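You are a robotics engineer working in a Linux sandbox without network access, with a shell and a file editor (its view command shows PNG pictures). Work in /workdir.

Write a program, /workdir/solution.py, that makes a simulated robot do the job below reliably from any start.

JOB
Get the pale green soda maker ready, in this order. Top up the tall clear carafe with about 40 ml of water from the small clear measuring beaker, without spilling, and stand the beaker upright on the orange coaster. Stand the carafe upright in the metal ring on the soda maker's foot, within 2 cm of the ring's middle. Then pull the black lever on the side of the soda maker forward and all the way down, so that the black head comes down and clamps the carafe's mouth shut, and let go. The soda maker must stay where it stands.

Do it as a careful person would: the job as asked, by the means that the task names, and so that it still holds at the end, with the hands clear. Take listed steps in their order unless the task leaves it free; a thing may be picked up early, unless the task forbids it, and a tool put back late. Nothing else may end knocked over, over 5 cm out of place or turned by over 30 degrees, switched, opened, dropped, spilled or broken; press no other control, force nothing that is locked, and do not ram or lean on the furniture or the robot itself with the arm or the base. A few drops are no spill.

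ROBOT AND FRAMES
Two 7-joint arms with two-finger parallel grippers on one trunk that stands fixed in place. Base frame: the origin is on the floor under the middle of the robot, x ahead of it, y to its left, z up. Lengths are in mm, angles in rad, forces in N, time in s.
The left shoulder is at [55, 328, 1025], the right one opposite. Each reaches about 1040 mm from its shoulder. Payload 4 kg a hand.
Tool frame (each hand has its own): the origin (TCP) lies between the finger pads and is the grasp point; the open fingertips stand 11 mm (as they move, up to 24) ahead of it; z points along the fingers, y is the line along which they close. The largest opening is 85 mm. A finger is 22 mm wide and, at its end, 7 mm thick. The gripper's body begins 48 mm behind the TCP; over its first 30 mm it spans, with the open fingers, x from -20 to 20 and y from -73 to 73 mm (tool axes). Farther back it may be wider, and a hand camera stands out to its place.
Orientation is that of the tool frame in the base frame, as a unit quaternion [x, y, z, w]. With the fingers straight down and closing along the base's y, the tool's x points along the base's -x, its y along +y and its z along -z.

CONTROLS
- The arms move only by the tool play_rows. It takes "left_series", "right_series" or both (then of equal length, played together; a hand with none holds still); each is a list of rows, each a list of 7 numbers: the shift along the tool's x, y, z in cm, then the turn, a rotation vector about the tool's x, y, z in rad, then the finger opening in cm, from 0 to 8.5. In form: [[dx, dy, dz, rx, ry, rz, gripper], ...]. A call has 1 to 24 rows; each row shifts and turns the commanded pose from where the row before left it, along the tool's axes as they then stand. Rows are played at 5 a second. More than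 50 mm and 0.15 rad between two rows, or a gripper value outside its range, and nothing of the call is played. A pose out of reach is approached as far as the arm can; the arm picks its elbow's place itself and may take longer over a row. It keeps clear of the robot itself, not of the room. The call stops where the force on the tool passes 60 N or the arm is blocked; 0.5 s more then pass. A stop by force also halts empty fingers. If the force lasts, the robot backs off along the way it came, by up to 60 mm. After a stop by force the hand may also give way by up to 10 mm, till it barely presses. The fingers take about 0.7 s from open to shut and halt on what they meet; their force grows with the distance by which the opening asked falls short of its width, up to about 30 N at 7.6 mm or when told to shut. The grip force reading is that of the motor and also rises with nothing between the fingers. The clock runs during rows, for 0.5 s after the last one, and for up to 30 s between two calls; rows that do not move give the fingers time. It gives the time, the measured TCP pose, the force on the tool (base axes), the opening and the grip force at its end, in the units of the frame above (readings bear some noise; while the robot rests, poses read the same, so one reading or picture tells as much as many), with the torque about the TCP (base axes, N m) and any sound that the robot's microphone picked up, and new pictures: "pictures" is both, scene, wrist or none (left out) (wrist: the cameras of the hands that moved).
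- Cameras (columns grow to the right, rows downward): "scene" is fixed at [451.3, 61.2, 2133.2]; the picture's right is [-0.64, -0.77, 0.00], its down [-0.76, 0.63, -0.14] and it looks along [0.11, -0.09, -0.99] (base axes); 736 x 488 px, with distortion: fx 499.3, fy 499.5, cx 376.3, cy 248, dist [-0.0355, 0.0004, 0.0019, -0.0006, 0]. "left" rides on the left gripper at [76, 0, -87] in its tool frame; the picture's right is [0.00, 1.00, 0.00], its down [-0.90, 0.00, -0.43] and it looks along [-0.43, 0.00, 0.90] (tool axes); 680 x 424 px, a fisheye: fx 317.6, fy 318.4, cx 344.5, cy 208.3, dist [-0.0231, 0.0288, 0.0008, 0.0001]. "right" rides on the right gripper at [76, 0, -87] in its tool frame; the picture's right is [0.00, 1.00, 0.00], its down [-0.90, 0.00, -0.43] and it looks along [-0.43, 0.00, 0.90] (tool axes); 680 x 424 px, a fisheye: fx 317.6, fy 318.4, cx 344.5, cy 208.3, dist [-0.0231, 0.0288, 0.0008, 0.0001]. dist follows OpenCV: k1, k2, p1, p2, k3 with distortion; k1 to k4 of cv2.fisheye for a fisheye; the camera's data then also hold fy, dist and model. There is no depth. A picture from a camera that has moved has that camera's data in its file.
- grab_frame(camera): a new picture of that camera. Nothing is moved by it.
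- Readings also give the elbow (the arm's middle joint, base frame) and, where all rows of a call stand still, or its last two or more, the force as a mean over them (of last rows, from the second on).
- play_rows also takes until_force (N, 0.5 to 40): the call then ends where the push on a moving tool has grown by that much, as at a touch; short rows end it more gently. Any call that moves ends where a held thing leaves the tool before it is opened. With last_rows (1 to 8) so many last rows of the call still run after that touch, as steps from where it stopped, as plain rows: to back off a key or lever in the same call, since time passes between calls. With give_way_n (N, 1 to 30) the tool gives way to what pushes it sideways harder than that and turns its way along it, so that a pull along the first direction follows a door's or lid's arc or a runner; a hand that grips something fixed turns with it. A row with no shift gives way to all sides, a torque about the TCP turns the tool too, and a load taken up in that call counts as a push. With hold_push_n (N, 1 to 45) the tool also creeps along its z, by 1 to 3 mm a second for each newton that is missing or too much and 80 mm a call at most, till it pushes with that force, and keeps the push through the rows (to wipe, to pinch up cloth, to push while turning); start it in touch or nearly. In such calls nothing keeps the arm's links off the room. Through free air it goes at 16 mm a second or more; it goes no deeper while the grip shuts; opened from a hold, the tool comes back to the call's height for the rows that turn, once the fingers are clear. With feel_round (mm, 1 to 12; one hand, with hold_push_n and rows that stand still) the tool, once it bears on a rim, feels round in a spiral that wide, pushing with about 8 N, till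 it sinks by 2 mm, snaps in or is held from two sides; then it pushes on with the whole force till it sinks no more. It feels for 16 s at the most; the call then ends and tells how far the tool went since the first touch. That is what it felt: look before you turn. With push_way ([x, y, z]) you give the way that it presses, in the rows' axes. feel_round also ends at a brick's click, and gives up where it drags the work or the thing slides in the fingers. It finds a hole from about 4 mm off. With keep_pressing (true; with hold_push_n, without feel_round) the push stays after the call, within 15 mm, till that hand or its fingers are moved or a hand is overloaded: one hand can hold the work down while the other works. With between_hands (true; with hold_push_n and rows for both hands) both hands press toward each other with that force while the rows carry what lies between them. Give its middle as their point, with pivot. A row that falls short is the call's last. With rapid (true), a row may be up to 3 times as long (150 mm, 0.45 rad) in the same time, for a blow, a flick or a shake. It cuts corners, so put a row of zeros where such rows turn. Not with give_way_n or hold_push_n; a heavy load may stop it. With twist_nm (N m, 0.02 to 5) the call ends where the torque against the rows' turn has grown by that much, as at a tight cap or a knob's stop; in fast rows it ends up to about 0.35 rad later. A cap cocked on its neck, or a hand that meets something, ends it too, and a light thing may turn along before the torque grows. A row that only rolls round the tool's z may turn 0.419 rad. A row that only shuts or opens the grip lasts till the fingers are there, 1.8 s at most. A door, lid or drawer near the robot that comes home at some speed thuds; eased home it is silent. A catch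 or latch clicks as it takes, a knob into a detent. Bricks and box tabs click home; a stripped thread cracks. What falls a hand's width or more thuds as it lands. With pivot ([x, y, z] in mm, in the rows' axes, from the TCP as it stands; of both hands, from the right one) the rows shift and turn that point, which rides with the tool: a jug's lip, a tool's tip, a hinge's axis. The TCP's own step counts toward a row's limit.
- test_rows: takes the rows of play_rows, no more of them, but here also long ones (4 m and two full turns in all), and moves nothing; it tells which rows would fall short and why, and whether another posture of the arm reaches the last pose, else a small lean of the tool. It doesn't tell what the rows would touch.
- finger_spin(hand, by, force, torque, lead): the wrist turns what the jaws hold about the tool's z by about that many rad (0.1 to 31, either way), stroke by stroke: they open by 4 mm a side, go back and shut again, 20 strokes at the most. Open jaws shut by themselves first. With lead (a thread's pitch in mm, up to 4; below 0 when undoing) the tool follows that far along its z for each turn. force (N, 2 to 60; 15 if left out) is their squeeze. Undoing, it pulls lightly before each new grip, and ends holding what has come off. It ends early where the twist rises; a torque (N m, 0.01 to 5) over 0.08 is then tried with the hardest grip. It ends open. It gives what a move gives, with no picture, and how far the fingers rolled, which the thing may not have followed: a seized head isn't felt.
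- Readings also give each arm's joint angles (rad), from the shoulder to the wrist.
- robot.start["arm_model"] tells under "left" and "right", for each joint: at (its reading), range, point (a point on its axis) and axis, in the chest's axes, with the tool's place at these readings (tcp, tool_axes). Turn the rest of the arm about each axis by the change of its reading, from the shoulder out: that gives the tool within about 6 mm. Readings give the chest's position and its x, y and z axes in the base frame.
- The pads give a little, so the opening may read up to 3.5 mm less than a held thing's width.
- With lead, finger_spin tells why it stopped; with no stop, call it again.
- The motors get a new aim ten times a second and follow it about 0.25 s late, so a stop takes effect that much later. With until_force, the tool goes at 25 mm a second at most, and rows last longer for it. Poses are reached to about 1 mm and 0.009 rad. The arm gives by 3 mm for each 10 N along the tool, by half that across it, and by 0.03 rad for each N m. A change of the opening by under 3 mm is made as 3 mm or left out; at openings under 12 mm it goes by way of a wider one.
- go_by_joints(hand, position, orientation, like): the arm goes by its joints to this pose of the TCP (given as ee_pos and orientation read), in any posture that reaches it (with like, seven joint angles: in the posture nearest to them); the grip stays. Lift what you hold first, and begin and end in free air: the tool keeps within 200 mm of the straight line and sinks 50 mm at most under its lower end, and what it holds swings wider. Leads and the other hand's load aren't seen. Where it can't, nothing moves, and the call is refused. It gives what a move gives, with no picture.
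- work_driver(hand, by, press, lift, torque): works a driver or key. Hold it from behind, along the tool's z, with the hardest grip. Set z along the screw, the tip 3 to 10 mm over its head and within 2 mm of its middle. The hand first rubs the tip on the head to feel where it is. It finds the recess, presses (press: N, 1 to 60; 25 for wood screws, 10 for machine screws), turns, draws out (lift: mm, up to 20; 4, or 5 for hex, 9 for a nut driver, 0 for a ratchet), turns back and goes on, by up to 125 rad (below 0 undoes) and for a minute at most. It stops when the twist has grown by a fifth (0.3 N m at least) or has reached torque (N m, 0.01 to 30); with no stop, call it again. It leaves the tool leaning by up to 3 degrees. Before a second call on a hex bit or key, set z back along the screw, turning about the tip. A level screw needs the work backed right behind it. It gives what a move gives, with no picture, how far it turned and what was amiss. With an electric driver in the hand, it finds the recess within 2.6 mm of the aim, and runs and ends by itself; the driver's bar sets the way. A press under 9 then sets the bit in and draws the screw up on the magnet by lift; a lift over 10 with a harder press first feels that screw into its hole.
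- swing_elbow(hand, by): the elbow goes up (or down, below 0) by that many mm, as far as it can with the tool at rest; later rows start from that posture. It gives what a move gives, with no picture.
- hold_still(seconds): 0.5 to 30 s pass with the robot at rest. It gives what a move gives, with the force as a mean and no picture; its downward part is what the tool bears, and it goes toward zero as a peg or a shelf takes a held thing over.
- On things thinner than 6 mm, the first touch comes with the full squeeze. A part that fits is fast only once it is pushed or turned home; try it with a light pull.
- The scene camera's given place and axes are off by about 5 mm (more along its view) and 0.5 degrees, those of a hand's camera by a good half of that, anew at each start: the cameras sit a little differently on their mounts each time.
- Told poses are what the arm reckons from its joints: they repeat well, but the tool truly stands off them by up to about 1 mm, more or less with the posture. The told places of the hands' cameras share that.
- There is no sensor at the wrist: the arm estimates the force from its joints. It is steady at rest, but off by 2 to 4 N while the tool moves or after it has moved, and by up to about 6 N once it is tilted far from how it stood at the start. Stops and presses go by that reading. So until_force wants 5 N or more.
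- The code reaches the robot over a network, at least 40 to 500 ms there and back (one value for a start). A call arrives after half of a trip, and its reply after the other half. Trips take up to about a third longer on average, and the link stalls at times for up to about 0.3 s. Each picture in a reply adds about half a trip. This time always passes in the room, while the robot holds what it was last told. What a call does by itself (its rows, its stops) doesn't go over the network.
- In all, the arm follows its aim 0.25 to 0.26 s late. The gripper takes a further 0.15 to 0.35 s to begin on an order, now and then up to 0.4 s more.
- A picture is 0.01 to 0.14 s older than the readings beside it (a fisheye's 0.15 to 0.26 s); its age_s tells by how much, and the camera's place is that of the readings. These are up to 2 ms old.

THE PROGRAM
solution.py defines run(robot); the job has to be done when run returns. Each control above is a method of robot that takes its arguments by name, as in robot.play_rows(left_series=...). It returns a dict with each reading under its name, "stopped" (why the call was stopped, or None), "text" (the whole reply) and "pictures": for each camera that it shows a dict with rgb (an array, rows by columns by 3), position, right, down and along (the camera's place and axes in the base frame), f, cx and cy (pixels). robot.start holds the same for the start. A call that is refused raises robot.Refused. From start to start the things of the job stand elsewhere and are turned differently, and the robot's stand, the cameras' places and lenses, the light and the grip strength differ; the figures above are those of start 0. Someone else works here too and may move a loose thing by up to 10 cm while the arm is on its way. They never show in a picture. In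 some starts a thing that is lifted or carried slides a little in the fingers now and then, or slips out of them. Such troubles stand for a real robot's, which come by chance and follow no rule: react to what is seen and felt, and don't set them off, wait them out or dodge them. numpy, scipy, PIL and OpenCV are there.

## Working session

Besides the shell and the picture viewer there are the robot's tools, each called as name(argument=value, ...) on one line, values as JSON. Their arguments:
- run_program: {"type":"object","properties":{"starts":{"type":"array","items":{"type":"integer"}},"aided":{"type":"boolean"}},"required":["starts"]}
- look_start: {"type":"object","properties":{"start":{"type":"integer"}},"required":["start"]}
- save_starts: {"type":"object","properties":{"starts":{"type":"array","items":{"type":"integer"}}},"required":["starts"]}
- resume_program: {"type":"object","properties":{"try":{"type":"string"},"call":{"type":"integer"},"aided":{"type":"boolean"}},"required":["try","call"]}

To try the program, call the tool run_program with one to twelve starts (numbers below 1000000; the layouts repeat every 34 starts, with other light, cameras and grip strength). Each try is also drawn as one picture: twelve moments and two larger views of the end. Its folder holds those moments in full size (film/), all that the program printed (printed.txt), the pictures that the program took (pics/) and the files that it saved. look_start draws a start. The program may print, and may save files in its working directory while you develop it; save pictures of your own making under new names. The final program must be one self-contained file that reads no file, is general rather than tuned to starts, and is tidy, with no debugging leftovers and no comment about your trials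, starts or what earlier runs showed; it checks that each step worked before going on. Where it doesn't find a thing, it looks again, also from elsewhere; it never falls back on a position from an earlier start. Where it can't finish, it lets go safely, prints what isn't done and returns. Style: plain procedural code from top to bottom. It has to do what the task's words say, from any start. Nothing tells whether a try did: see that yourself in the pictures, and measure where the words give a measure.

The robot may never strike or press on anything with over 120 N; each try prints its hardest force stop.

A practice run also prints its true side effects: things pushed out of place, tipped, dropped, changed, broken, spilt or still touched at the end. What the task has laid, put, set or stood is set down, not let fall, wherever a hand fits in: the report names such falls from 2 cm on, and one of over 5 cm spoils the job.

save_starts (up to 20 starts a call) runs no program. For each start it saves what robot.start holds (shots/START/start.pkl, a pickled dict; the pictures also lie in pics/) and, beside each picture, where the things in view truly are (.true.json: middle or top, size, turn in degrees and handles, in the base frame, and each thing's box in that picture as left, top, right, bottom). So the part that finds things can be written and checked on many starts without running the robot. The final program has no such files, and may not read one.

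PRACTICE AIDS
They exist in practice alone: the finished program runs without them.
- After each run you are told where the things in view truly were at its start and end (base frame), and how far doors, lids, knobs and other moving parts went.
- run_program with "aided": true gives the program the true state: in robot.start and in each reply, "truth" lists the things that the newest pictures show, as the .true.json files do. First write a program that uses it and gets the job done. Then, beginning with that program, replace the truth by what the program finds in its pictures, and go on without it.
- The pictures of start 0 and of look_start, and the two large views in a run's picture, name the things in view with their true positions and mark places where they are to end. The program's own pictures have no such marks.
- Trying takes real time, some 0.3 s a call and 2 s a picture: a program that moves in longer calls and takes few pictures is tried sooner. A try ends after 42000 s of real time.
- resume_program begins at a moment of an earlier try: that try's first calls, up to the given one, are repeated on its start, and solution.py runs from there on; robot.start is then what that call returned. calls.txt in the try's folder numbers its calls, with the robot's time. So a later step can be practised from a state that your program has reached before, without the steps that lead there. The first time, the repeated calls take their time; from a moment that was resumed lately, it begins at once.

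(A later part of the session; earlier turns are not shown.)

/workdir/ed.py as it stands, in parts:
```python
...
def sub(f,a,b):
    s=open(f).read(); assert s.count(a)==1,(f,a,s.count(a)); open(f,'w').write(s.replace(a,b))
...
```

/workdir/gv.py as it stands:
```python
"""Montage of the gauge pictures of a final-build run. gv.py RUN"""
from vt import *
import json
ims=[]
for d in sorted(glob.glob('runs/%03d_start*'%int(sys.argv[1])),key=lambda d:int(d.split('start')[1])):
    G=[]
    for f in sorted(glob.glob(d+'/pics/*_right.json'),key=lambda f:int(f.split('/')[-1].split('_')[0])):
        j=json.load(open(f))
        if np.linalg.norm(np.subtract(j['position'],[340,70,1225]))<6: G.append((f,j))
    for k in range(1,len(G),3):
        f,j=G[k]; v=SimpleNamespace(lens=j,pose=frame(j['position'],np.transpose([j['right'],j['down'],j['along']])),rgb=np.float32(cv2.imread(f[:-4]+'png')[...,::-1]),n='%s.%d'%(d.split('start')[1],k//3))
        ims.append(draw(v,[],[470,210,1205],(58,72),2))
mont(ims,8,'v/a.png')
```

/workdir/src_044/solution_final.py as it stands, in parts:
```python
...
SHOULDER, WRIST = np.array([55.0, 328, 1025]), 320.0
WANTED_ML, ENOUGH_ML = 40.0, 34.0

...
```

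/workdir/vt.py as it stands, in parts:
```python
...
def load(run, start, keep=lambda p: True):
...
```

run_program(starts=[70,79,84,91,98,101])

```text
start 70: the program ran to its end; ended at 540 s after 252 calls; force stops 0; side effects: none; picture: runs/044_start70/film.png
truly, at the start (base frame, mm): small measuring beaker middle [540.0, 163.0, 945.0], turned -13.0 degrees; soda carafe middle [568.0, 42.0, 1007.0], turned -9.0 degrees; cork coaster middle [778.0, 126.0, 913.0], turned -44.0 degrees; soda maker stand top [755.0, -60.0, 926.0], turned -90.0 degrees; soda maker clamp lever middle [770.0, -114.0, 1268.0], turned to 0.1 degrees (shut 0.0, open 85.0); strawberry middle [550.0, -388.0, 929.0], turned -154.0 degrees; strawberry middle [581.0, -347.0, 929.0], turned 86.0 degrees; blue berry dish middle [580.0, -370.0, 921.0], turned 90.0 degrees; strawberry middle [604.0, -380.0, 930.0], turned -29.0 degrees; white milk pitcher middle [570.0, -150.0, 972.0], turned -90.0 degrees; yellow pasta dish middle [615.0, 320.0, 936.0], turned 90.0 degrees; pasta die ring middle [689.0, 320.0, 1035.0], turned to 60.0 degrees (shut 0.0, open 60.0); pasta maker start button middle [701.0, 275.0, 1123.0], slid to -0.0 (shut 0.0, open 3.0); blender speed dial middle [717.0, -370.0, 995.0], turned to 0.0 degrees (shut 0.0, open 120.0); flour crock middle [610.0, 660.0, 965.0], turned -90.0 degrees; blender jug middle [810.0, -395.0, 1163.0], turned -90.0 degrees
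truly, at the end (base frame, mm): small measuring beaker middle [759.0, 135.0, 951.0], turned -29.0 degrees; soda carafe middle [753.0, -61.0, 1023.0], turned -25.0 degrees; cork coaster middle [778.0, 126.0, 913.0], turned -44.0 degrees; soda maker clamp lever middle [732.0, -115.0, 1236.0], turned to 84.0 degrees (shut 0.0, open 85.0); pasta maker start button middle [701.0, 275.0, 1123.0], slid to -0.0 (shut 0.0, open 3.0); white milk pitcher middle [570.0, -150.0, 972.0], turned -90.0 degrees; pasta die ring middle [689.0, 320.0, 1035.0], turned to 60.0 degrees (shut 0.0, open 60.0); yellow pasta dish middle [615.0, 320.0, 936.0], turned 90.0 degrees; strawberry middle [581.0, -347.0, 929.0], turned 86.0 degrees; strawberry middle [550.0, -388.0, 929.0], turned -154.0 degrees; blue berry dish middle [580.0, -370.0, 921.0], turned 90.0 degrees; strawberry middle [604.0, -380.0, 930.0], turned -29.0 degrees; soda maker head middle [753.0, -61.0, 1130.0], slid to 51.9 (shut 0.0, open 53.0); soda maker gas button middle [778.0, -61.0, 1274.0], slid to -0.0 (shut 0.0, open 8.0); blender speed dial middle [717.0, -370.0, 995.0], turned to 0.0 degrees (shut 0.0, open 120.0); blender lid middle [810.0, -370.0, 1272.0], turned -90.0 degrees
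truly, parts that move: soda maker clamp lever turns from 0 (shut) to 85 (open) degrees: 0.1 at the start, 0.1 to 85 on the way, 84 at the end; pasta die ring turns from 0 (shut) to 60 (open) degrees: 60 at the start, 60 to 60 on the way, 60 at the end; pasta maker start button slides from 0 (shut) to 3 (open) mm: -0 at the start, -0 to -0 on the way, -0 at the end; blender speed dial turns from 0 (shut) to 120 (open) degrees: 0 at the start, 0 to 0 on the way, 0 at the end; soda maker head slides from 0 (shut) to 53 (open) mm: 0.2 at the start, 0.2 to 51.9 on the way, 51.9 at the end; soda maker gas button slides from 0 (shut) to 8 (open) mm: -0 at the start, -0 to -0 on the way, -0 at the end; pasta maker lid turns from 0 (shut) to 98 (open) degrees: -0 at the start, -0 to -0 on the way, -0 at the end; cutlery top drawer slides from 0 (shut) to 445 (open) mm: 0 at the start, 0 to 0 on the way, 0 at the end
Done: about 40 ml added, beaker on the coaster, carafe clamped in the ring.

start 79: the program ran to its end; ended at 602 s after 301 calls; force stops 0; side effects: none; picture: runs/044_start79/film.png
truly, at the start (base frame, mm): small measuring beaker middle [590.0, 220.0, 945.0], turned 180.0 degrees; soda carafe middle [565.0, 115.0, 1007.0], turned -165.0 degrees; cork coaster middle [857.0, 120.0, 913.0], turned -2.0 degrees; soda maker stand top [755.0, -10.0, 926.0], turned -90.0 degrees; soda maker clamp lever middle [770.0, -64.0, 1268.0], turned to 0.1 degrees (shut 0.0, open 85.0); strawberry middle [550.0, -338.0, 929.0], turned -154.0 degrees; strawberry middle [581.0, -297.0, 929.0], turned 86.0 degrees; blue berry dish middle [580.0, -320.0, 921.0], turned 90.0 degrees; strawberry middle [604.0, -330.0, 930.0], turned -29.0 degrees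; yellow pasta dish middle [615.0, 370.0, 936.0], turned 90.0 degrees; pasta maker start button middle [701.0, 325.0, 1123.0], slid to -0.0 (shut 0.0, open 3.0); pasta die ring middle [689.0, 370.0, 1035.0], turned to 60.0 degrees (shut 0.0, open 60.0); white milk pitcher middle [570.0, -100.0, 972.0], turned -90.0 degrees; blender speed dial middle [717.0, -320.0, 995.0], turned to 0.0 degrees (shut 0.0, open 120.0); blender jug middle [810.0, -345.0, 1163.0], turned -90.0 degrees
truly, at the end (base frame, mm): small measuring beaker middle [879.0, 116.0, 951.0], turned 167.0 degrees; soda carafe middle [753.0, -10.0, 1023.0], turned -167.0 degrees; cork coaster middle [857.0, 120.0, 913.0], turned -2.0 degrees; soda maker clamp lever middle [732.0, -64.0, 1235.0], turned to 85.0 degrees (shut 0.0, open 85.0); pasta maker start button middle [701.0, 325.0, 1123.0], slid to -0.0 (shut 0.0, open 3.0); white milk pitcher middle [570.0, -100.0, 972.0], turned -90.0 degrees; pasta die ring middle [689.0, 370.0, 1035.0], turned to 60.0 degrees (shut 0.0, open 60.0); strawberry middle [550.0, -338.0, 929.0], turned -154.0 degrees; strawberry middle [581.0, -297.0, 929.0], turned 86.0 degrees; blue berry dish middle [580.0, -320.0, 921.0], turned 90.0 degrees; yellow pasta dish middle [615.0, 370.0, 936.0], turned 90.0 degrees; strawberry middle [604.0, -330.0, 930.0], turned -29.0 degrees; blender speed dial middle [717.0, -320.0, 995.0], turned to 0.0 degrees (shut 0.0, open 120.0); blender lid middle [810.0, -320.0, 1272.0], turned -90.0 degrees; soda maker head middle [753.0, -10.0, 1130.0], slid to 51.9 (shut 0.0, open 53.0); blender jug middle [810.0, -345.0, 1163.0], turned -90.0 degrees
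truly, parts that move: soda maker clamp lever turns from 0 (shut) to 85 (open) degrees: 0.1 at the start, 0.1 to 85 on the way, 85 at the end; pasta maker start button slides from 0 (shut) to 3 (open) mm: -0 at the start, -0 to -0 on the way, -0 at the end; pasta die ring turns from 0 (shut) to 60 (open) degrees: 60 at the start, 60 to 60 on the way, 60 at the end; blender speed dial turns from 0 (shut) to 120 (open) degrees: 0 at the start, 0 to 0 on the way, 0 at the end; soda maker head slides from 0 (shut) to 53 (open) mm: 0.2 at the start, 0.2 to 51.9 on the way, 51.9 at the end; soda maker gas button slides from 0 (shut) to 8 (open) mm: -0 at the start, -0 to -0 on the way, -0 at the end; pasta maker lid turns from 0 (shut) to 98 (open) degrees: -0 at the start, -0 to -0 on the way, -0 at the end; cutlery top drawer slides from 0 (shut) to 445 (open) mm: 0 at the start, 0 to 0 on the way, 0 at the end
Looking again, because the beaker slipped out of the fingers
Done: about 40 ml added, beaker on the coaster, carafe clamped in the ring.

start 84: the program ran to its end; ended at 541 s after 233 calls; force stops 0; side effects: none; picture: runs/044_start84/film.png
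truly, at the start (base frame, mm): small measuring beaker middle [640.0, 170.0, 945.0], turned 180.0 degrees; soda carafe middle [626.0, 80.0, 1007.0], turned -8.0 degrees; cork coaster middle [828.0, 112.0, 913.0], turned 63.0 degrees; soda maker stand top [805.0, -60.0, 926.0], turned -90.0 degrees; soda maker clamp lever middle [820.0, -114.0, 1268.0], turned to 0.1 degrees (shut 0.0, open 85.0); strawberry middle [600.0, -388.0, 929.0], turned -154.0 degrees; strawberry middle [631.0, -347.0, 929.0], turned 86.0 degrees; blue berry dish middle [630.0, -370.0, 921.0], turned 90.0 degrees; white milk pitcher middle [620.0, -150.0, 972.0], turned -90.0 degrees; strawberry middle [654.0, -380.0, 930.0], turned -29.0 degrees; yellow pasta dish middle [665.0, 320.0, 936.0], turned 90.0 degrees; pasta die ring middle [739.0, 320.0, 1035.0], turned to 60.0 degrees (shut 0.0, open 60.0); pasta maker start button middle [751.0, 275.0, 1123.0], slid to -0.0 (shut 0.0, open 3.0); blender speed dial middle [767.0, -370.0, 995.0], turned to 0.0 degrees (shut 0.0, open 120.0)
truly, at the end (base frame, mm): small measuring beaker middle [845.0, 90.0, 951.0], turned 145.0 degrees; soda carafe middle [802.0, -58.0, 1023.0], turned -24.0 degrees; cork coaster middle [828.0, 112.0, 913.0], turned 63.0 degrees; soda maker stand top [803.0, -59.0, 926.0], turned -91.0 degrees; soda maker clamp lever middle [781.0, -113.0, 1235.0], turned to 85.0 degrees (shut 0.0, open 85.0); white milk pitcher middle [620.0, -150.0, 972.0], turned -90.0 degrees; pasta maker start button middle [751.0, 275.0, 1123.0], slid to -0.0 (shut 0.0, open 3.0); pasta die ring middle [739.0, 320.0, 1035.0], turned to 60.0 degrees (shut 0.0, open 60.0); strawberry middle [600.0, -388.0, 929.0], turned -154.0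 degrees; strawberry middle [631.0, -347.0, 929.0], turned 86.0 degrees; yellow pasta dish middle [665.0, 320.0, 936.0], turned 90.0 degrees; blue berry dish middle [630.0, -370.0, 921.0], turned 90.0 degrees; strawberry middle [654.0, -380.0, 930.0], turned -29.0 degrees
truly, parts that move: soda maker clamp lever turns from 0 (shut) to 85 (open) degrees: 0.1 at the start, 0.1 to 85 on the way, 85 at the end; pasta die ring turns from 0 (shut) to 60 (open) degrees: 60 at the start, 60 to 60 on the way, 60 at the end; pasta maker start button slides from 0 (shut) to 3 (open) mm: -0 at the start, -0 to -0 on the way, -0 at the end; blender speed dial turns from 0 (shut) to 120 (open) degrees: 0 at the start, 0 to 0 on the way, 0 at the end; soda maker head slides from 0 (shut) to 53 (open) mm: 0.2 at the start, 0.2 to 51.9 on the way, 51.9 at the end; soda maker gas button slides from 0 (shut) to 8 (open) mm: -0 at the start, -0 to -0 on the way, -0 at the end; pasta maker lid turns from 0 (shut) to 98 (open) degrees: -0 at the start, -0 to -0 on the way, -0 at the end; cutlery top drawer slides from 0 (shut) to 445 (open) mm: 0 at the start, 0 to 0 on the way, 0 at the end
Done: about 38 ml added, beaker on the coaster, carafe clamped in the ring.

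start 91: the program ran to its end; ended at 664 s after 343 calls; force stops 0; side effects: none; picture: runs/044_start91/film.png
truly, at the start (base frame, mm): small measuring beaker middle [600.0, 237.0, 945.0], turned -10.0 degrees; soda carafe middle [588.0, 112.0, 1007.0], turned -51.0 degrees; cork coaster middle [911.0, 125.0, 913.0], turned -13.0 degrees; soda maker stand top [805.0, -10.0, 926.0], turned -90.0 degrees; soda maker clamp lever middle [820.0, -64.0, 1268.0], turned to 0.1 degrees (shut 0.0, open 85.0); strawberry middle [600.0, -338.0, 929.0], turned -154.0 degrees; strawberry middle [631.0, -297.0, 929.0], turned 86.0 degrees; blue berry dish middle [630.0, -320.0, 921.0], turned 90.0 degrees; strawberry middle [654.0, -330.0, 930.0], turned -29.0 degrees; yellow pasta dish middle [665.0, 370.0, 936.0], turned 90.0 degrees; white milk pitcher middle [620.0, -100.0, 972.0], turned -90.0 degrees; pasta maker start button middle [751.0, 325.0, 1123.0], slid to -0.0 (shut 0.0, open 3.0); pasta die ring middle [739.0, 370.0, 1035.0], turned to 60.0 degrees (shut 0.0, open 60.0); blender speed dial middle [767.0, -320.0, 995.0], turned to 0.0 degrees (shut 0.0, open 120.0)
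truly, at the end (base frame, mm): small measuring beaker middle [927.0, 136.0, 951.0], turned -151.0 degrees; soda carafe middle [802.0, -9.0, 1023.0], turned -78.0 degrees; cork coaster middle [911.0, 125.0, 913.0], turned -13.0 degrees; soda maker clamp lever middle [783.0, -62.0, 1235.0], turned to 85.0 degrees (shut 0.0, open 85.0); white milk pitcher middle [620.0, -100.0, 972.0], turned -90.0 degrees; pasta maker start button middle [751.0, 325.0, 1123.0], slid to -0.0 (shut 0.0, open 3.0); strawberry middle [600.0, -338.0, 929.0], turned -154.0 degrees; strawberry middle [631.0, -297.0, 929.0], turned 86.0 degrees; pasta die ring middle [739.0, 370.0, 1035.0], turned to 60.0 degrees (shut 0.0, open 60.0); blue berry dish middle [630.0, -320.0, 921.0], turned 90.0 degrees; yellow pasta dish middle [665.0, 370.0, 936.0], turned 90.0 degrees; strawberry middle [654.0, -330.0, 930.0], turned -29.0 degrees
truly, parts that move: soda maker clamp lever turns from 0 (shut) to 85 (open) degrees: 0.1 at the start, 0.1 to 85 on the way, 85 at the end; pasta maker start button slides from 0 (shut) to 3 (open) mm: -0 at the start, -0 to -0 on the way, -0 at the end; pasta die ring turns from 0 (shut) to 60 (open) degrees: 60 at the start, 60 to 60 on the way, 60 at the end; blender speed dial turns from 0 (shut) to 120 (open) degrees: 0 at the start, 0 to 0 on the way, 0 at the end; soda maker head slides from 0 (shut) to 53 (open) mm: 0.2 at the start, 0.2 to 51.9 on the way, 51.9 at the end; soda maker gas button slides from 0 (shut) to 8 (open) mm: -0 at the start, -0 to -0 on the way, -0 at the end; pasta maker lid turns from 0 (shut) to 98 (open) degrees: -0 at the start, -0 to -0 on the way, -0 at the end; cutlery top drawer slides from 0 (shut) to 445 (open) mm: 0 at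 the start, 0 to 0 on the way, 0 at the end
Looking again, because the carafe slid in the fingers
Looking again, because the carafe slid in the fingers
Done: about 34 ml added, beaker on the coaster, carafe clamped in the ring.

start 98: the program ran to its end; ended at 574 s after 299 calls; force stops 0; side effects: none; picture: runs/044_start98/film.png
truly, at the start (base frame, mm): small measuring beaker middle [632.0, 160.0, 945.0], turned 39.0 degrees; soda carafe middle [614.0, 0.0, 1007.0], turned -34.0 degrees; cork coaster middle [797.0, 105.0, 913.0], turned 120.0 degrees; soda maker stand top [755.0, -60.0, 926.0], turned -90.0 degrees; soda maker clamp lever middle [770.0, -114.0, 1268.0], turned to 0.1 degrees (shut 0.0, open 85.0); strawberry middle [550.0, -388.0, 929.0], turned -154.0 degrees; strawberry middle [581.0, -347.0, 929.0], turned 86.0 degrees; blue berry dish middle [580.0, -370.0, 921.0], turned 90.0 degrees; strawberry middle [604.0, -380.0, 930.0], turned -29.0 degrees; white milk pitcher middle [570.0, -150.0, 972.0], turned -90.0 degrees; yellow pasta dish middle [615.0, 320.0, 936.0], turned 90.0 degrees; pasta die ring middle [689.0, 320.0, 1035.0], turned to 60.0 degrees (shut 0.0, open 60.0); pasta maker start button middle [701.0, 275.0, 1123.0], slid to -0.0 (shut 0.0, open 3.0); blender speed dial middle [717.0, -370.0, 995.0], turned to 0.0 degrees (shut 0.0, open 120.0); flour crock middle [610.0, 660.0, 965.0], turned -90.0 degrees; blender jug middle [810.0, -395.0, 1163.0], turned -90.0 degrees
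truly, at the end (base frame, mm): small measuring beaker middle [815.0, 115.0, 951.0], turned -151.0 degrees; soda carafe middle [754.0, -61.0, 1023.0], turned -49.0 degrees; cork coaster middle [797.0, 105.0, 913.0], turned 120.0 degrees; soda maker clamp lever middle [732.0, -115.0, 1235.0], turned to 85.0 degrees (shut 0.0, open 85.0); pasta maker start button middle [701.0, 275.0, 1123.0], slid to -0.0 (shut 0.0, open 3.0); white milk pitcher middle [570.0, -150.0, 972.0], turned -90.0 degrees; pasta die ring middle [689.0, 320.0, 1035.0], turned to 60.0 degrees (shut 0.0, open 60.0); yellow pasta dish middle [615.0, 320.0, 936.0], turned 90.0 degrees; strawberry middle [581.0, -347.0, 929.0], turned 86.0 degrees; strawberry middle [550.0, -388.0, 929.0], turned -154.0 degrees; blue berry dish middle [580.0, -370.0, 921.0], turned 90.0 degrees; strawberry middle [604.0, -380.0, 930.0], turned -29.0 degrees; soda maker head middle [753.0, -61.0, 1130.0], slid to 51.9 (shut 0.0, open 53.0); soda maker gas button middle [778.0, -61.0, 1274.0], slid to -0.0 (shut 0.0, open 8.0); blender speed dial middle [717.0, -370.0, 995.0], turned to 0.0 degrees (shut 0.0, open 120.0); blender lid middle [810.0, -370.0, 1272.0], turned -90.0 degrees
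truly, parts that move: soda maker clamp lever turns from 0 (shut) to 85 (open) degrees: 0.1 at the start, 0.1 to 85 on the way, 85 at the end; pasta die ring turns from 0 (shut) to 60 (open) degrees: 60 at the start, 60 to 60 on the way, 60 at the end; pasta maker start button slides from 0 (shut) to 3 (open) mm: -0 at the start, -0 to -0 on the way, -0 at the end; blender speed dial turns from 0 (shut) to 120 (open) degrees: 0 at the start, 0 to 0 on the way, 0 at the end; soda maker head slides from 0 (shut) to 53 (open) mm: 0.2 at the start, 0.2 to 51.9 on the way, 51.9 at the end; soda maker gas button slides from 0 (shut) to 8 (open) mm: -0 at the start, -0 to -0 on the way, -0 at the end; pasta maker lid turns from 0 (shut) to 98 (open) degrees: -0 at the start, -0 to -0 on the way, -0 at the end; cutlery top drawer slides from 0 (shut) to 445 (open) mm: 0 at the start, 0 to 0 on the way, 0 at the end
Looking again, because the beaker is not seen as it stood
Done: about 39 ml added, beaker on the coaster, carafe clamped in the ring.

start 101: the program ran to its end; ended at 456 s after 228 calls; force stops 0; side effects: none; picture: runs/044_start101/film.png
truly, at the start (base frame, mm): small measuring beaker middle [640.0, 170.0, 945.0], turned 180.0 degrees; soda carafe middle [618.0, 68.0, 1007.0], turned -51.0 degrees; cork coaster middle [781.0, 118.0, 913.0], turned -56.0 degrees; soda maker stand top [805.0, -60.0, 926.0], turned -90.0 degrees; soda maker clamp lever middle [820.0, -114.0, 1268.0], turned to 0.1 degrees (shut 0.0, open 85.0); strawberry middle [600.0, -388.0, 929.0], turned -154.0 degrees; strawberry middle [631.0, -347.0, 929.0], turned 86.0 degrees; blue berry dish middle [630.0, -370.0, 921.0], turned 90.0 degrees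; white milk pitcher middle [620.0, -150.0, 972.0], turned -90.0 degrees; strawberry middle [654.0, -380.0, 930.0], turned -29.0 degrees; yellow pasta dish middle [665.0, 320.0, 936.0], turned 90.0 degrees; pasta die ring middle [739.0, 320.0, 1035.0], turned to 60.0 degrees (shut 0.0, open 60.0); pasta maker start button middle [751.0, 275.0, 1123.0], slid to -0.0 (shut 0.0, open 3.0); blender speed dial middle [767.0, -370.0, 995.0], turned to 0.0 degrees (shut 0.0, open 120.0)
truly, at the end (base frame, mm): small measuring beaker middle [765.0, 131.0, 951.0], turned -40.0 degrees; soda carafe middle [805.0, -59.0, 1023.0], turned -68.0 degrees; cork coaster middle [781.0, 118.0, 913.0], turned -56.0 degrees; soda maker stand top [804.0, -60.0, 926.0], turned -90.0 degrees; soda maker clamp lever middle [783.0, -114.0, 1235.0], turned to 84.5 degrees (shut 0.0, open 85.0); white milk pitcher middle [620.0, -150.0, 972.0], turned -90.0 degrees; pasta maker start button middle [751.0, 275.0, 1123.0], slid to -0.0 (shut 0.0, open 3.0); pasta die ring middle [739.0, 320.0, 1035.0], turned to 60.0 degrees (shut 0.0, open 60.0); strawberry middle [600.0, -388.0, 929.0], turned -154.0 degrees; strawberry middle [631.0, -347.0, 929.0], turned 86.0 degrees; yellow pasta dish middle [665.0, 320.0, 936.0], turned 90.0 degrees; blue berry dish middle [630.0, -370.0, 921.0], turned 90.0 degrees; strawberry middle [654.0, -380.0, 930.0], turned -29.0 degrees
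truly, parts that move: soda maker clamp lever turns from 0 (shut) to 85 (open) degrees: 0.1 at the start, 0.1 to 84.7 on the way, 84.5 at the end; pasta die ring turns from 0 (shut) to 60 (open) degrees: 60 at the start, 60 to 60 on the way, 60 at the end; pasta maker start button slides from 0 (shut) to 3 (open) mm: -0 at the start, -0 to -0 on the way, -0 at the end; blender speed dial turns from 0 (shut) to 120 (open) degrees: 0 at the start, 0 to 0 on the way, 0 at the end; soda maker head slides from 0 (shut) to 53 (open) mm: 0.2 at the start, 0.2 to 51.9 on the way, 51.9 at the end; soda maker gas button slides from 0 (shut) to 8 (open) mm: -0 at the start, -0 to -0 on the way, -0 at the end; pasta maker lid turns from 0 (shut) to 98 (open) degrees: -0 at the start, -0 to -0 on the way, -0 at the end; cutlery top drawer slides from 0 (shut) to 445 (open) mm: 0 at the start, 0 to 0 on the way, 0 at the end
Done: about 38 ml added, beaker on the coaster, carafe clamped in the ring.
```

```bash
cd /workdir && export OMP_NUM_THREADS=1 OPENBLAS_NUM_THREADS=1 && md5sum solution.py && python gv.py 44 && python -c "
import cv2,numpy as np
ims=[]
for s in (70,79,84,91,98,101):
    im=cv2.imread(f'runs/044_start{s}/film.png')[600:,640:]; cv2.putText(im,str(s),(5,25),0,0.9,(0,255,255),2); ims.append(im)
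cv2.imwrite('v/b.png',np.vstack([np.hstack(ims[:3]),np.hstack(ims[3:])]))"
```

```text
340aaefc813e1dcc152070bf3c645bcc  solution.py
```

View /workdir/v/a.png

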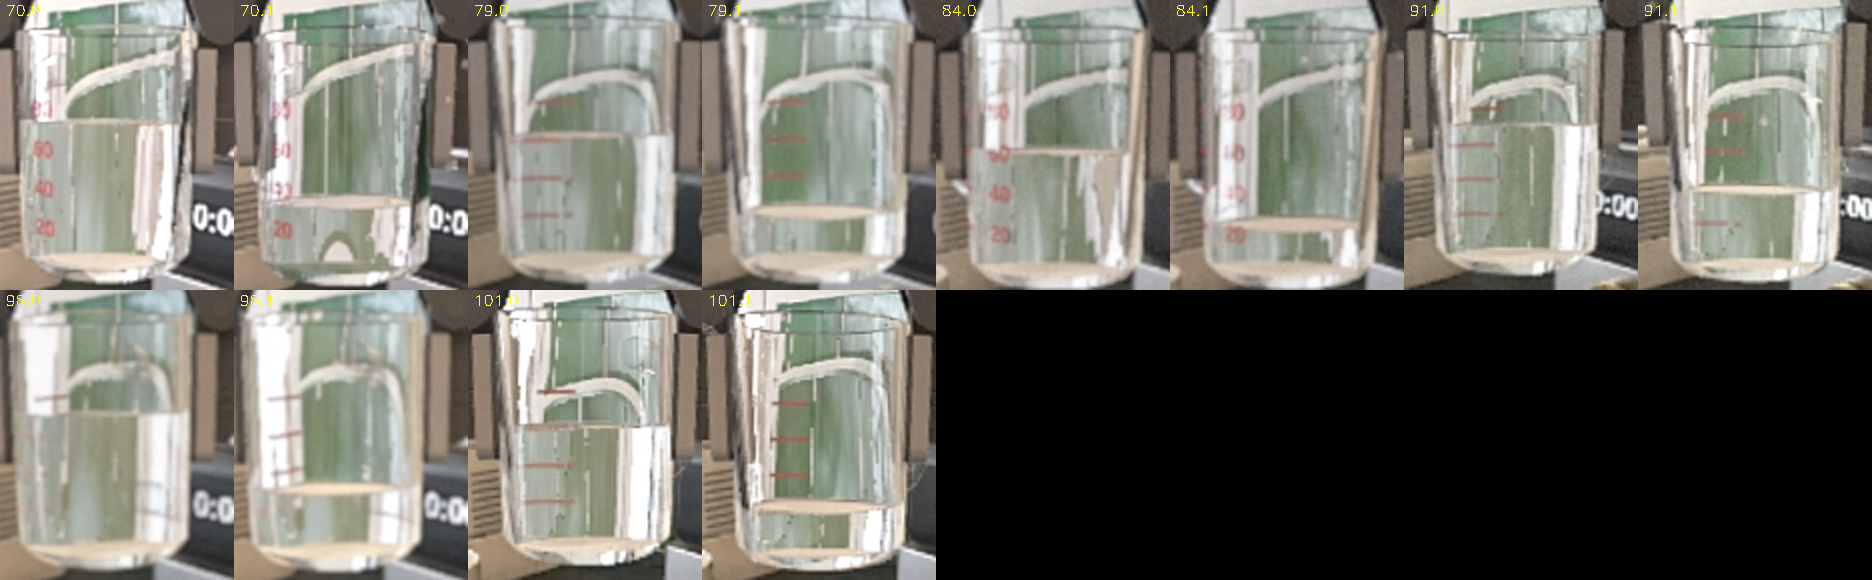

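View /workdir/v/b.png

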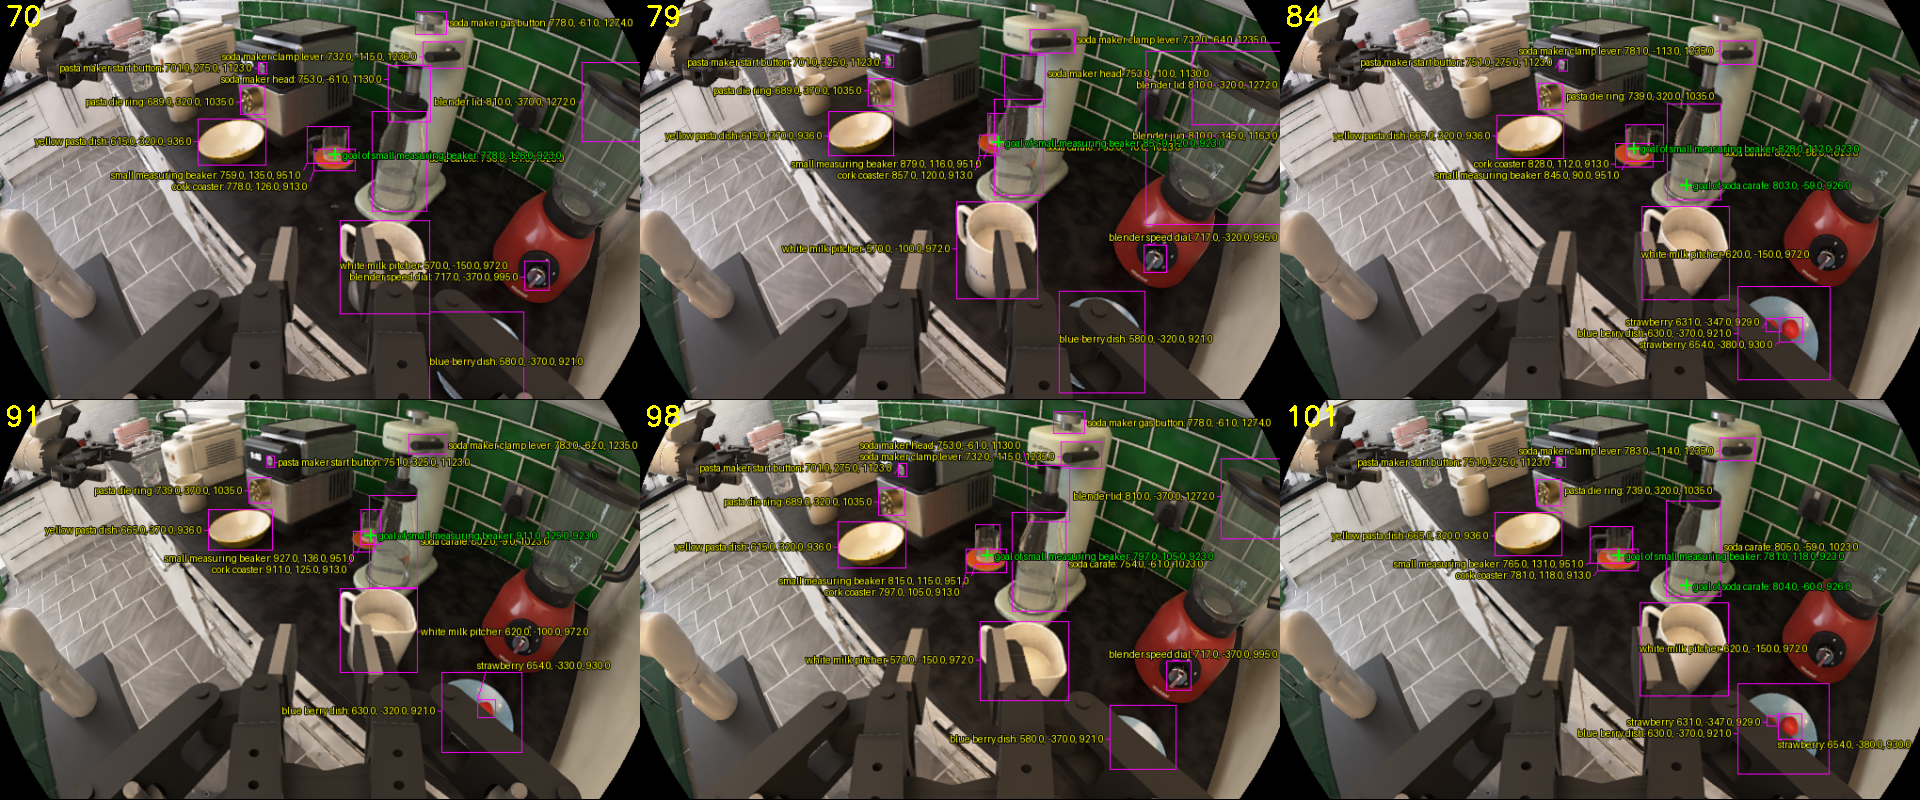

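```bash
cd /workdir && grep -h "^Done" runs/0{17,18,20,33,40,41,43,44}_*/printed.txt | awk '{print $3}' | sort -n | uniq -c | tr '\n' ';'; echo; python - <<'E'
import glob,json,numpy as np
for f in sorted(glob.glob('runs/044_start98/pics/*_left.json')):
    j=json.load(open(f)); print(f.split('/')[-1][:3],np.round(j['position']).astype(int).tolist(),end=' | ')
E
```

```text
      1 34;      4 36;      2 37;     12 38;     14 39;     12 40;      5 41;      1 43;
000 [298, 336, 1216] | 008 [381, 130, 1330] | 013 [522, 190, 1340] | 018 [471, 450, 1330] | 021 [357, 330, 1335] | 050 [514, 36, 1231] | 058 [553, 23, 1197] | 062 [530, 38, 1197] | 065 [508, 54, 1199] | 067 [508, 54, 1199] | 077 [468, 68, 1232] | 088 [605, 112, 1141] | 096 [605, 114, 1071] | 104 [523, 264, 1321] | 118 [524, 263, 1291] | 124 [645, 9, 1291] | 139 [523, 262, 1322] | 157 [721, 151, 1142] | 166 [720, 149, 1141] | 174 [356, 153, 1330] | 178 [496, 214, 1340] | 183 [446, 474, 1330] | 186 [330, 354, 1335] | 208 [644, 135, 1162] | 216 [664, 124, 1098] | 219 [695, 120, 1100] | 222 [725, 116, 1101] | 225 [754, 112, 1102] | 228 [784, 108, 1104] | 231 [814, 104, 1105] | 233 [814, 104, 1105] | 242 [788, 105, 1168] | 251 [467, 67, 1231] | 259 [505, 54, 1197] | 262 [535, 53, 1197] | 265 [567, 52, 1198] | 268 [599, 50, 1199] | 274 [599, 50, 1199] | 278 [599, 51, 1209] | 282 [625, 33, 1209] | 286 [650, 15, 1209] | 290 [676, -2, 1209] | 294 [702, -21, 1210] | 298 [702, -21, 1210] | 306 [667, 1, 1247] | 310 [567, 68, 1291] | 318 [567, 69, 1291] | 331 [567, 68, 1291] | 
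```

View /workdir/runs/044_start98/film.png

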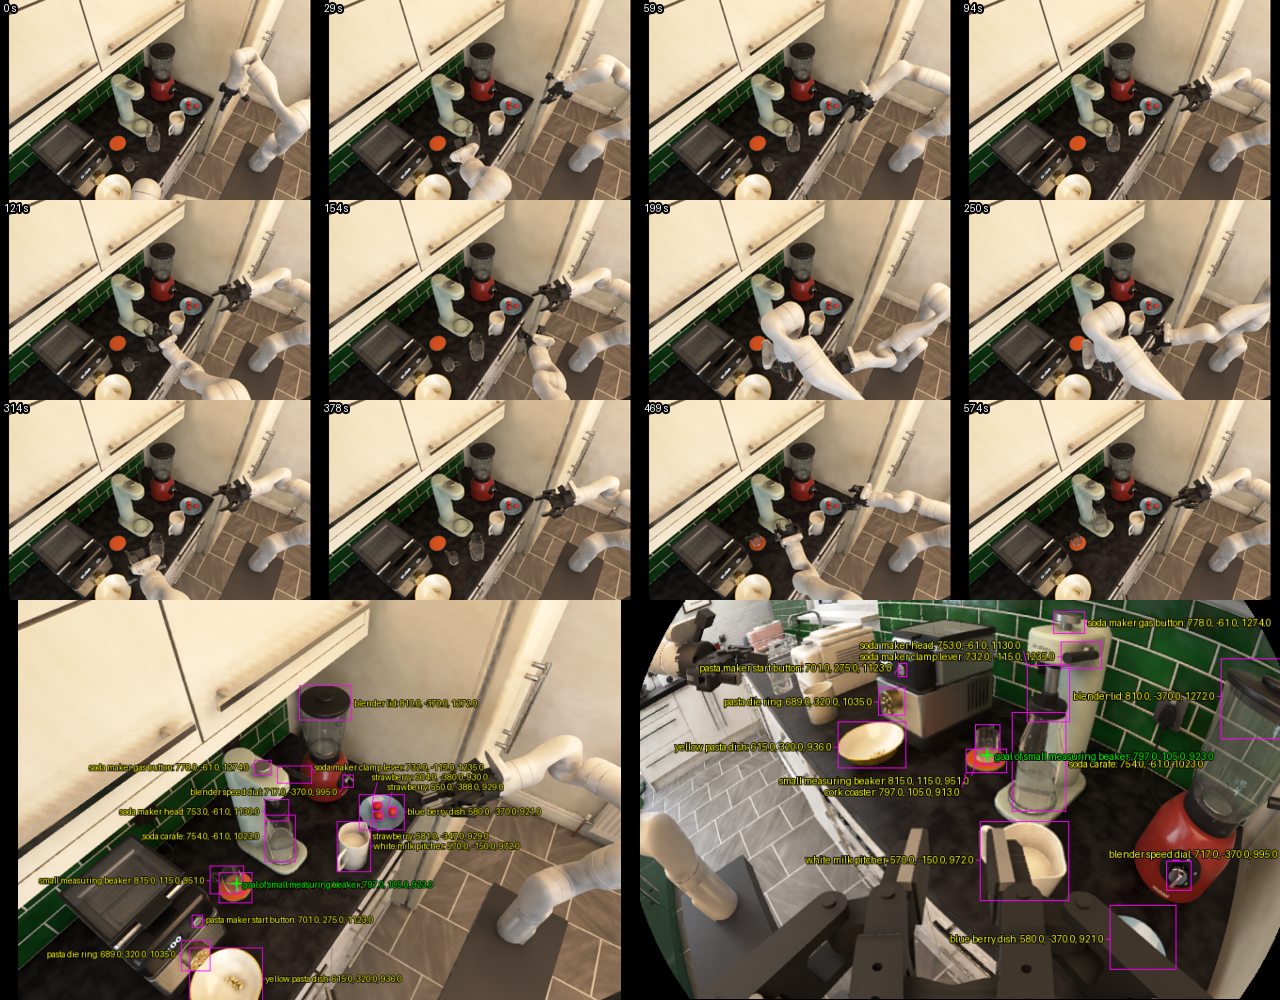

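```bash
cd /workdir && python -c "
import cv2,numpy as np
d='runs/044_start98/pics/'
ims=[]
for n in ['157_left','166_left','167_right','178_left']:
    im=cv2.imread(d+n+'.png'); im=np.uint8(255*(im/255.)**0.7); cv2.putText(im,n,(10,25),0,0.7,(0,255,255),2); ims.append(im)
cv2.imwrite('v/a.png',np.vstack([np.hstack(ims[:2]),np.hstack(ims[2:4])]))"
```

```text
(no output)
```

View /workdir/v/a.png

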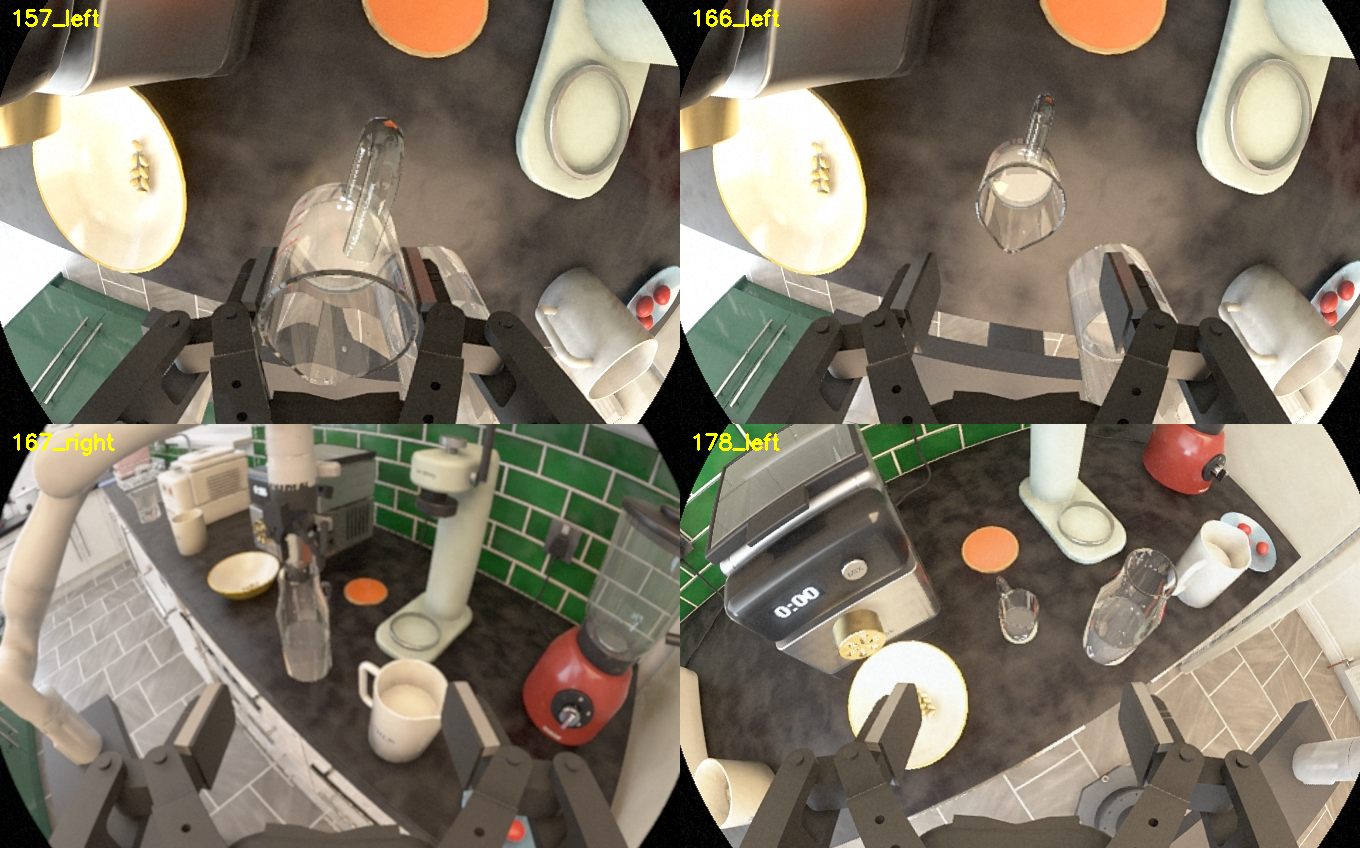

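```bash
cd /workdir && python - <<'E'
from ed import *
sub(p1,"WANTED_ML, ENOUGH_ML = 40.0, 34.0","WANTED_ML, ENOUGH_ML = 40.0, 35.0")
E
./build.sh final && mkdir -p src_045 && cp src/p*.py src/rec.py src_045/ && cp solution.py src_045/solution_final.py && md5sum solution.py && diff src_044/solution_final.py solution.py; grep -n "open(\|pickle\|truth\|dbg\|log(" solution.py; grep -n "#" solution.py | grep -v -- '-----'
```

```text
36a4be776a32e0fde0ee572334653481  solution.py
16c16
< WANTED_ML, ENOUGH_ML = 40.0, 34.0
---
> WANTED_ML, ENOUGH_ML = 40.0, 35.0
18:# Shapes, each in its own frame on the counter. Cylinders are (x, y, radius, bottom, top).
19:# The beaker's x points to its spout; the soda maker's points from the ring to the column.
32:# Boxes of the hand behind its fingers, in the tool frame: x from, x to, half width, z from, z to.
45:# The height of the water that stays in the beaker, and the tilt in degrees that leaves it there.
460:# What looks the same from all round, and what shows how a thing is turned.
```

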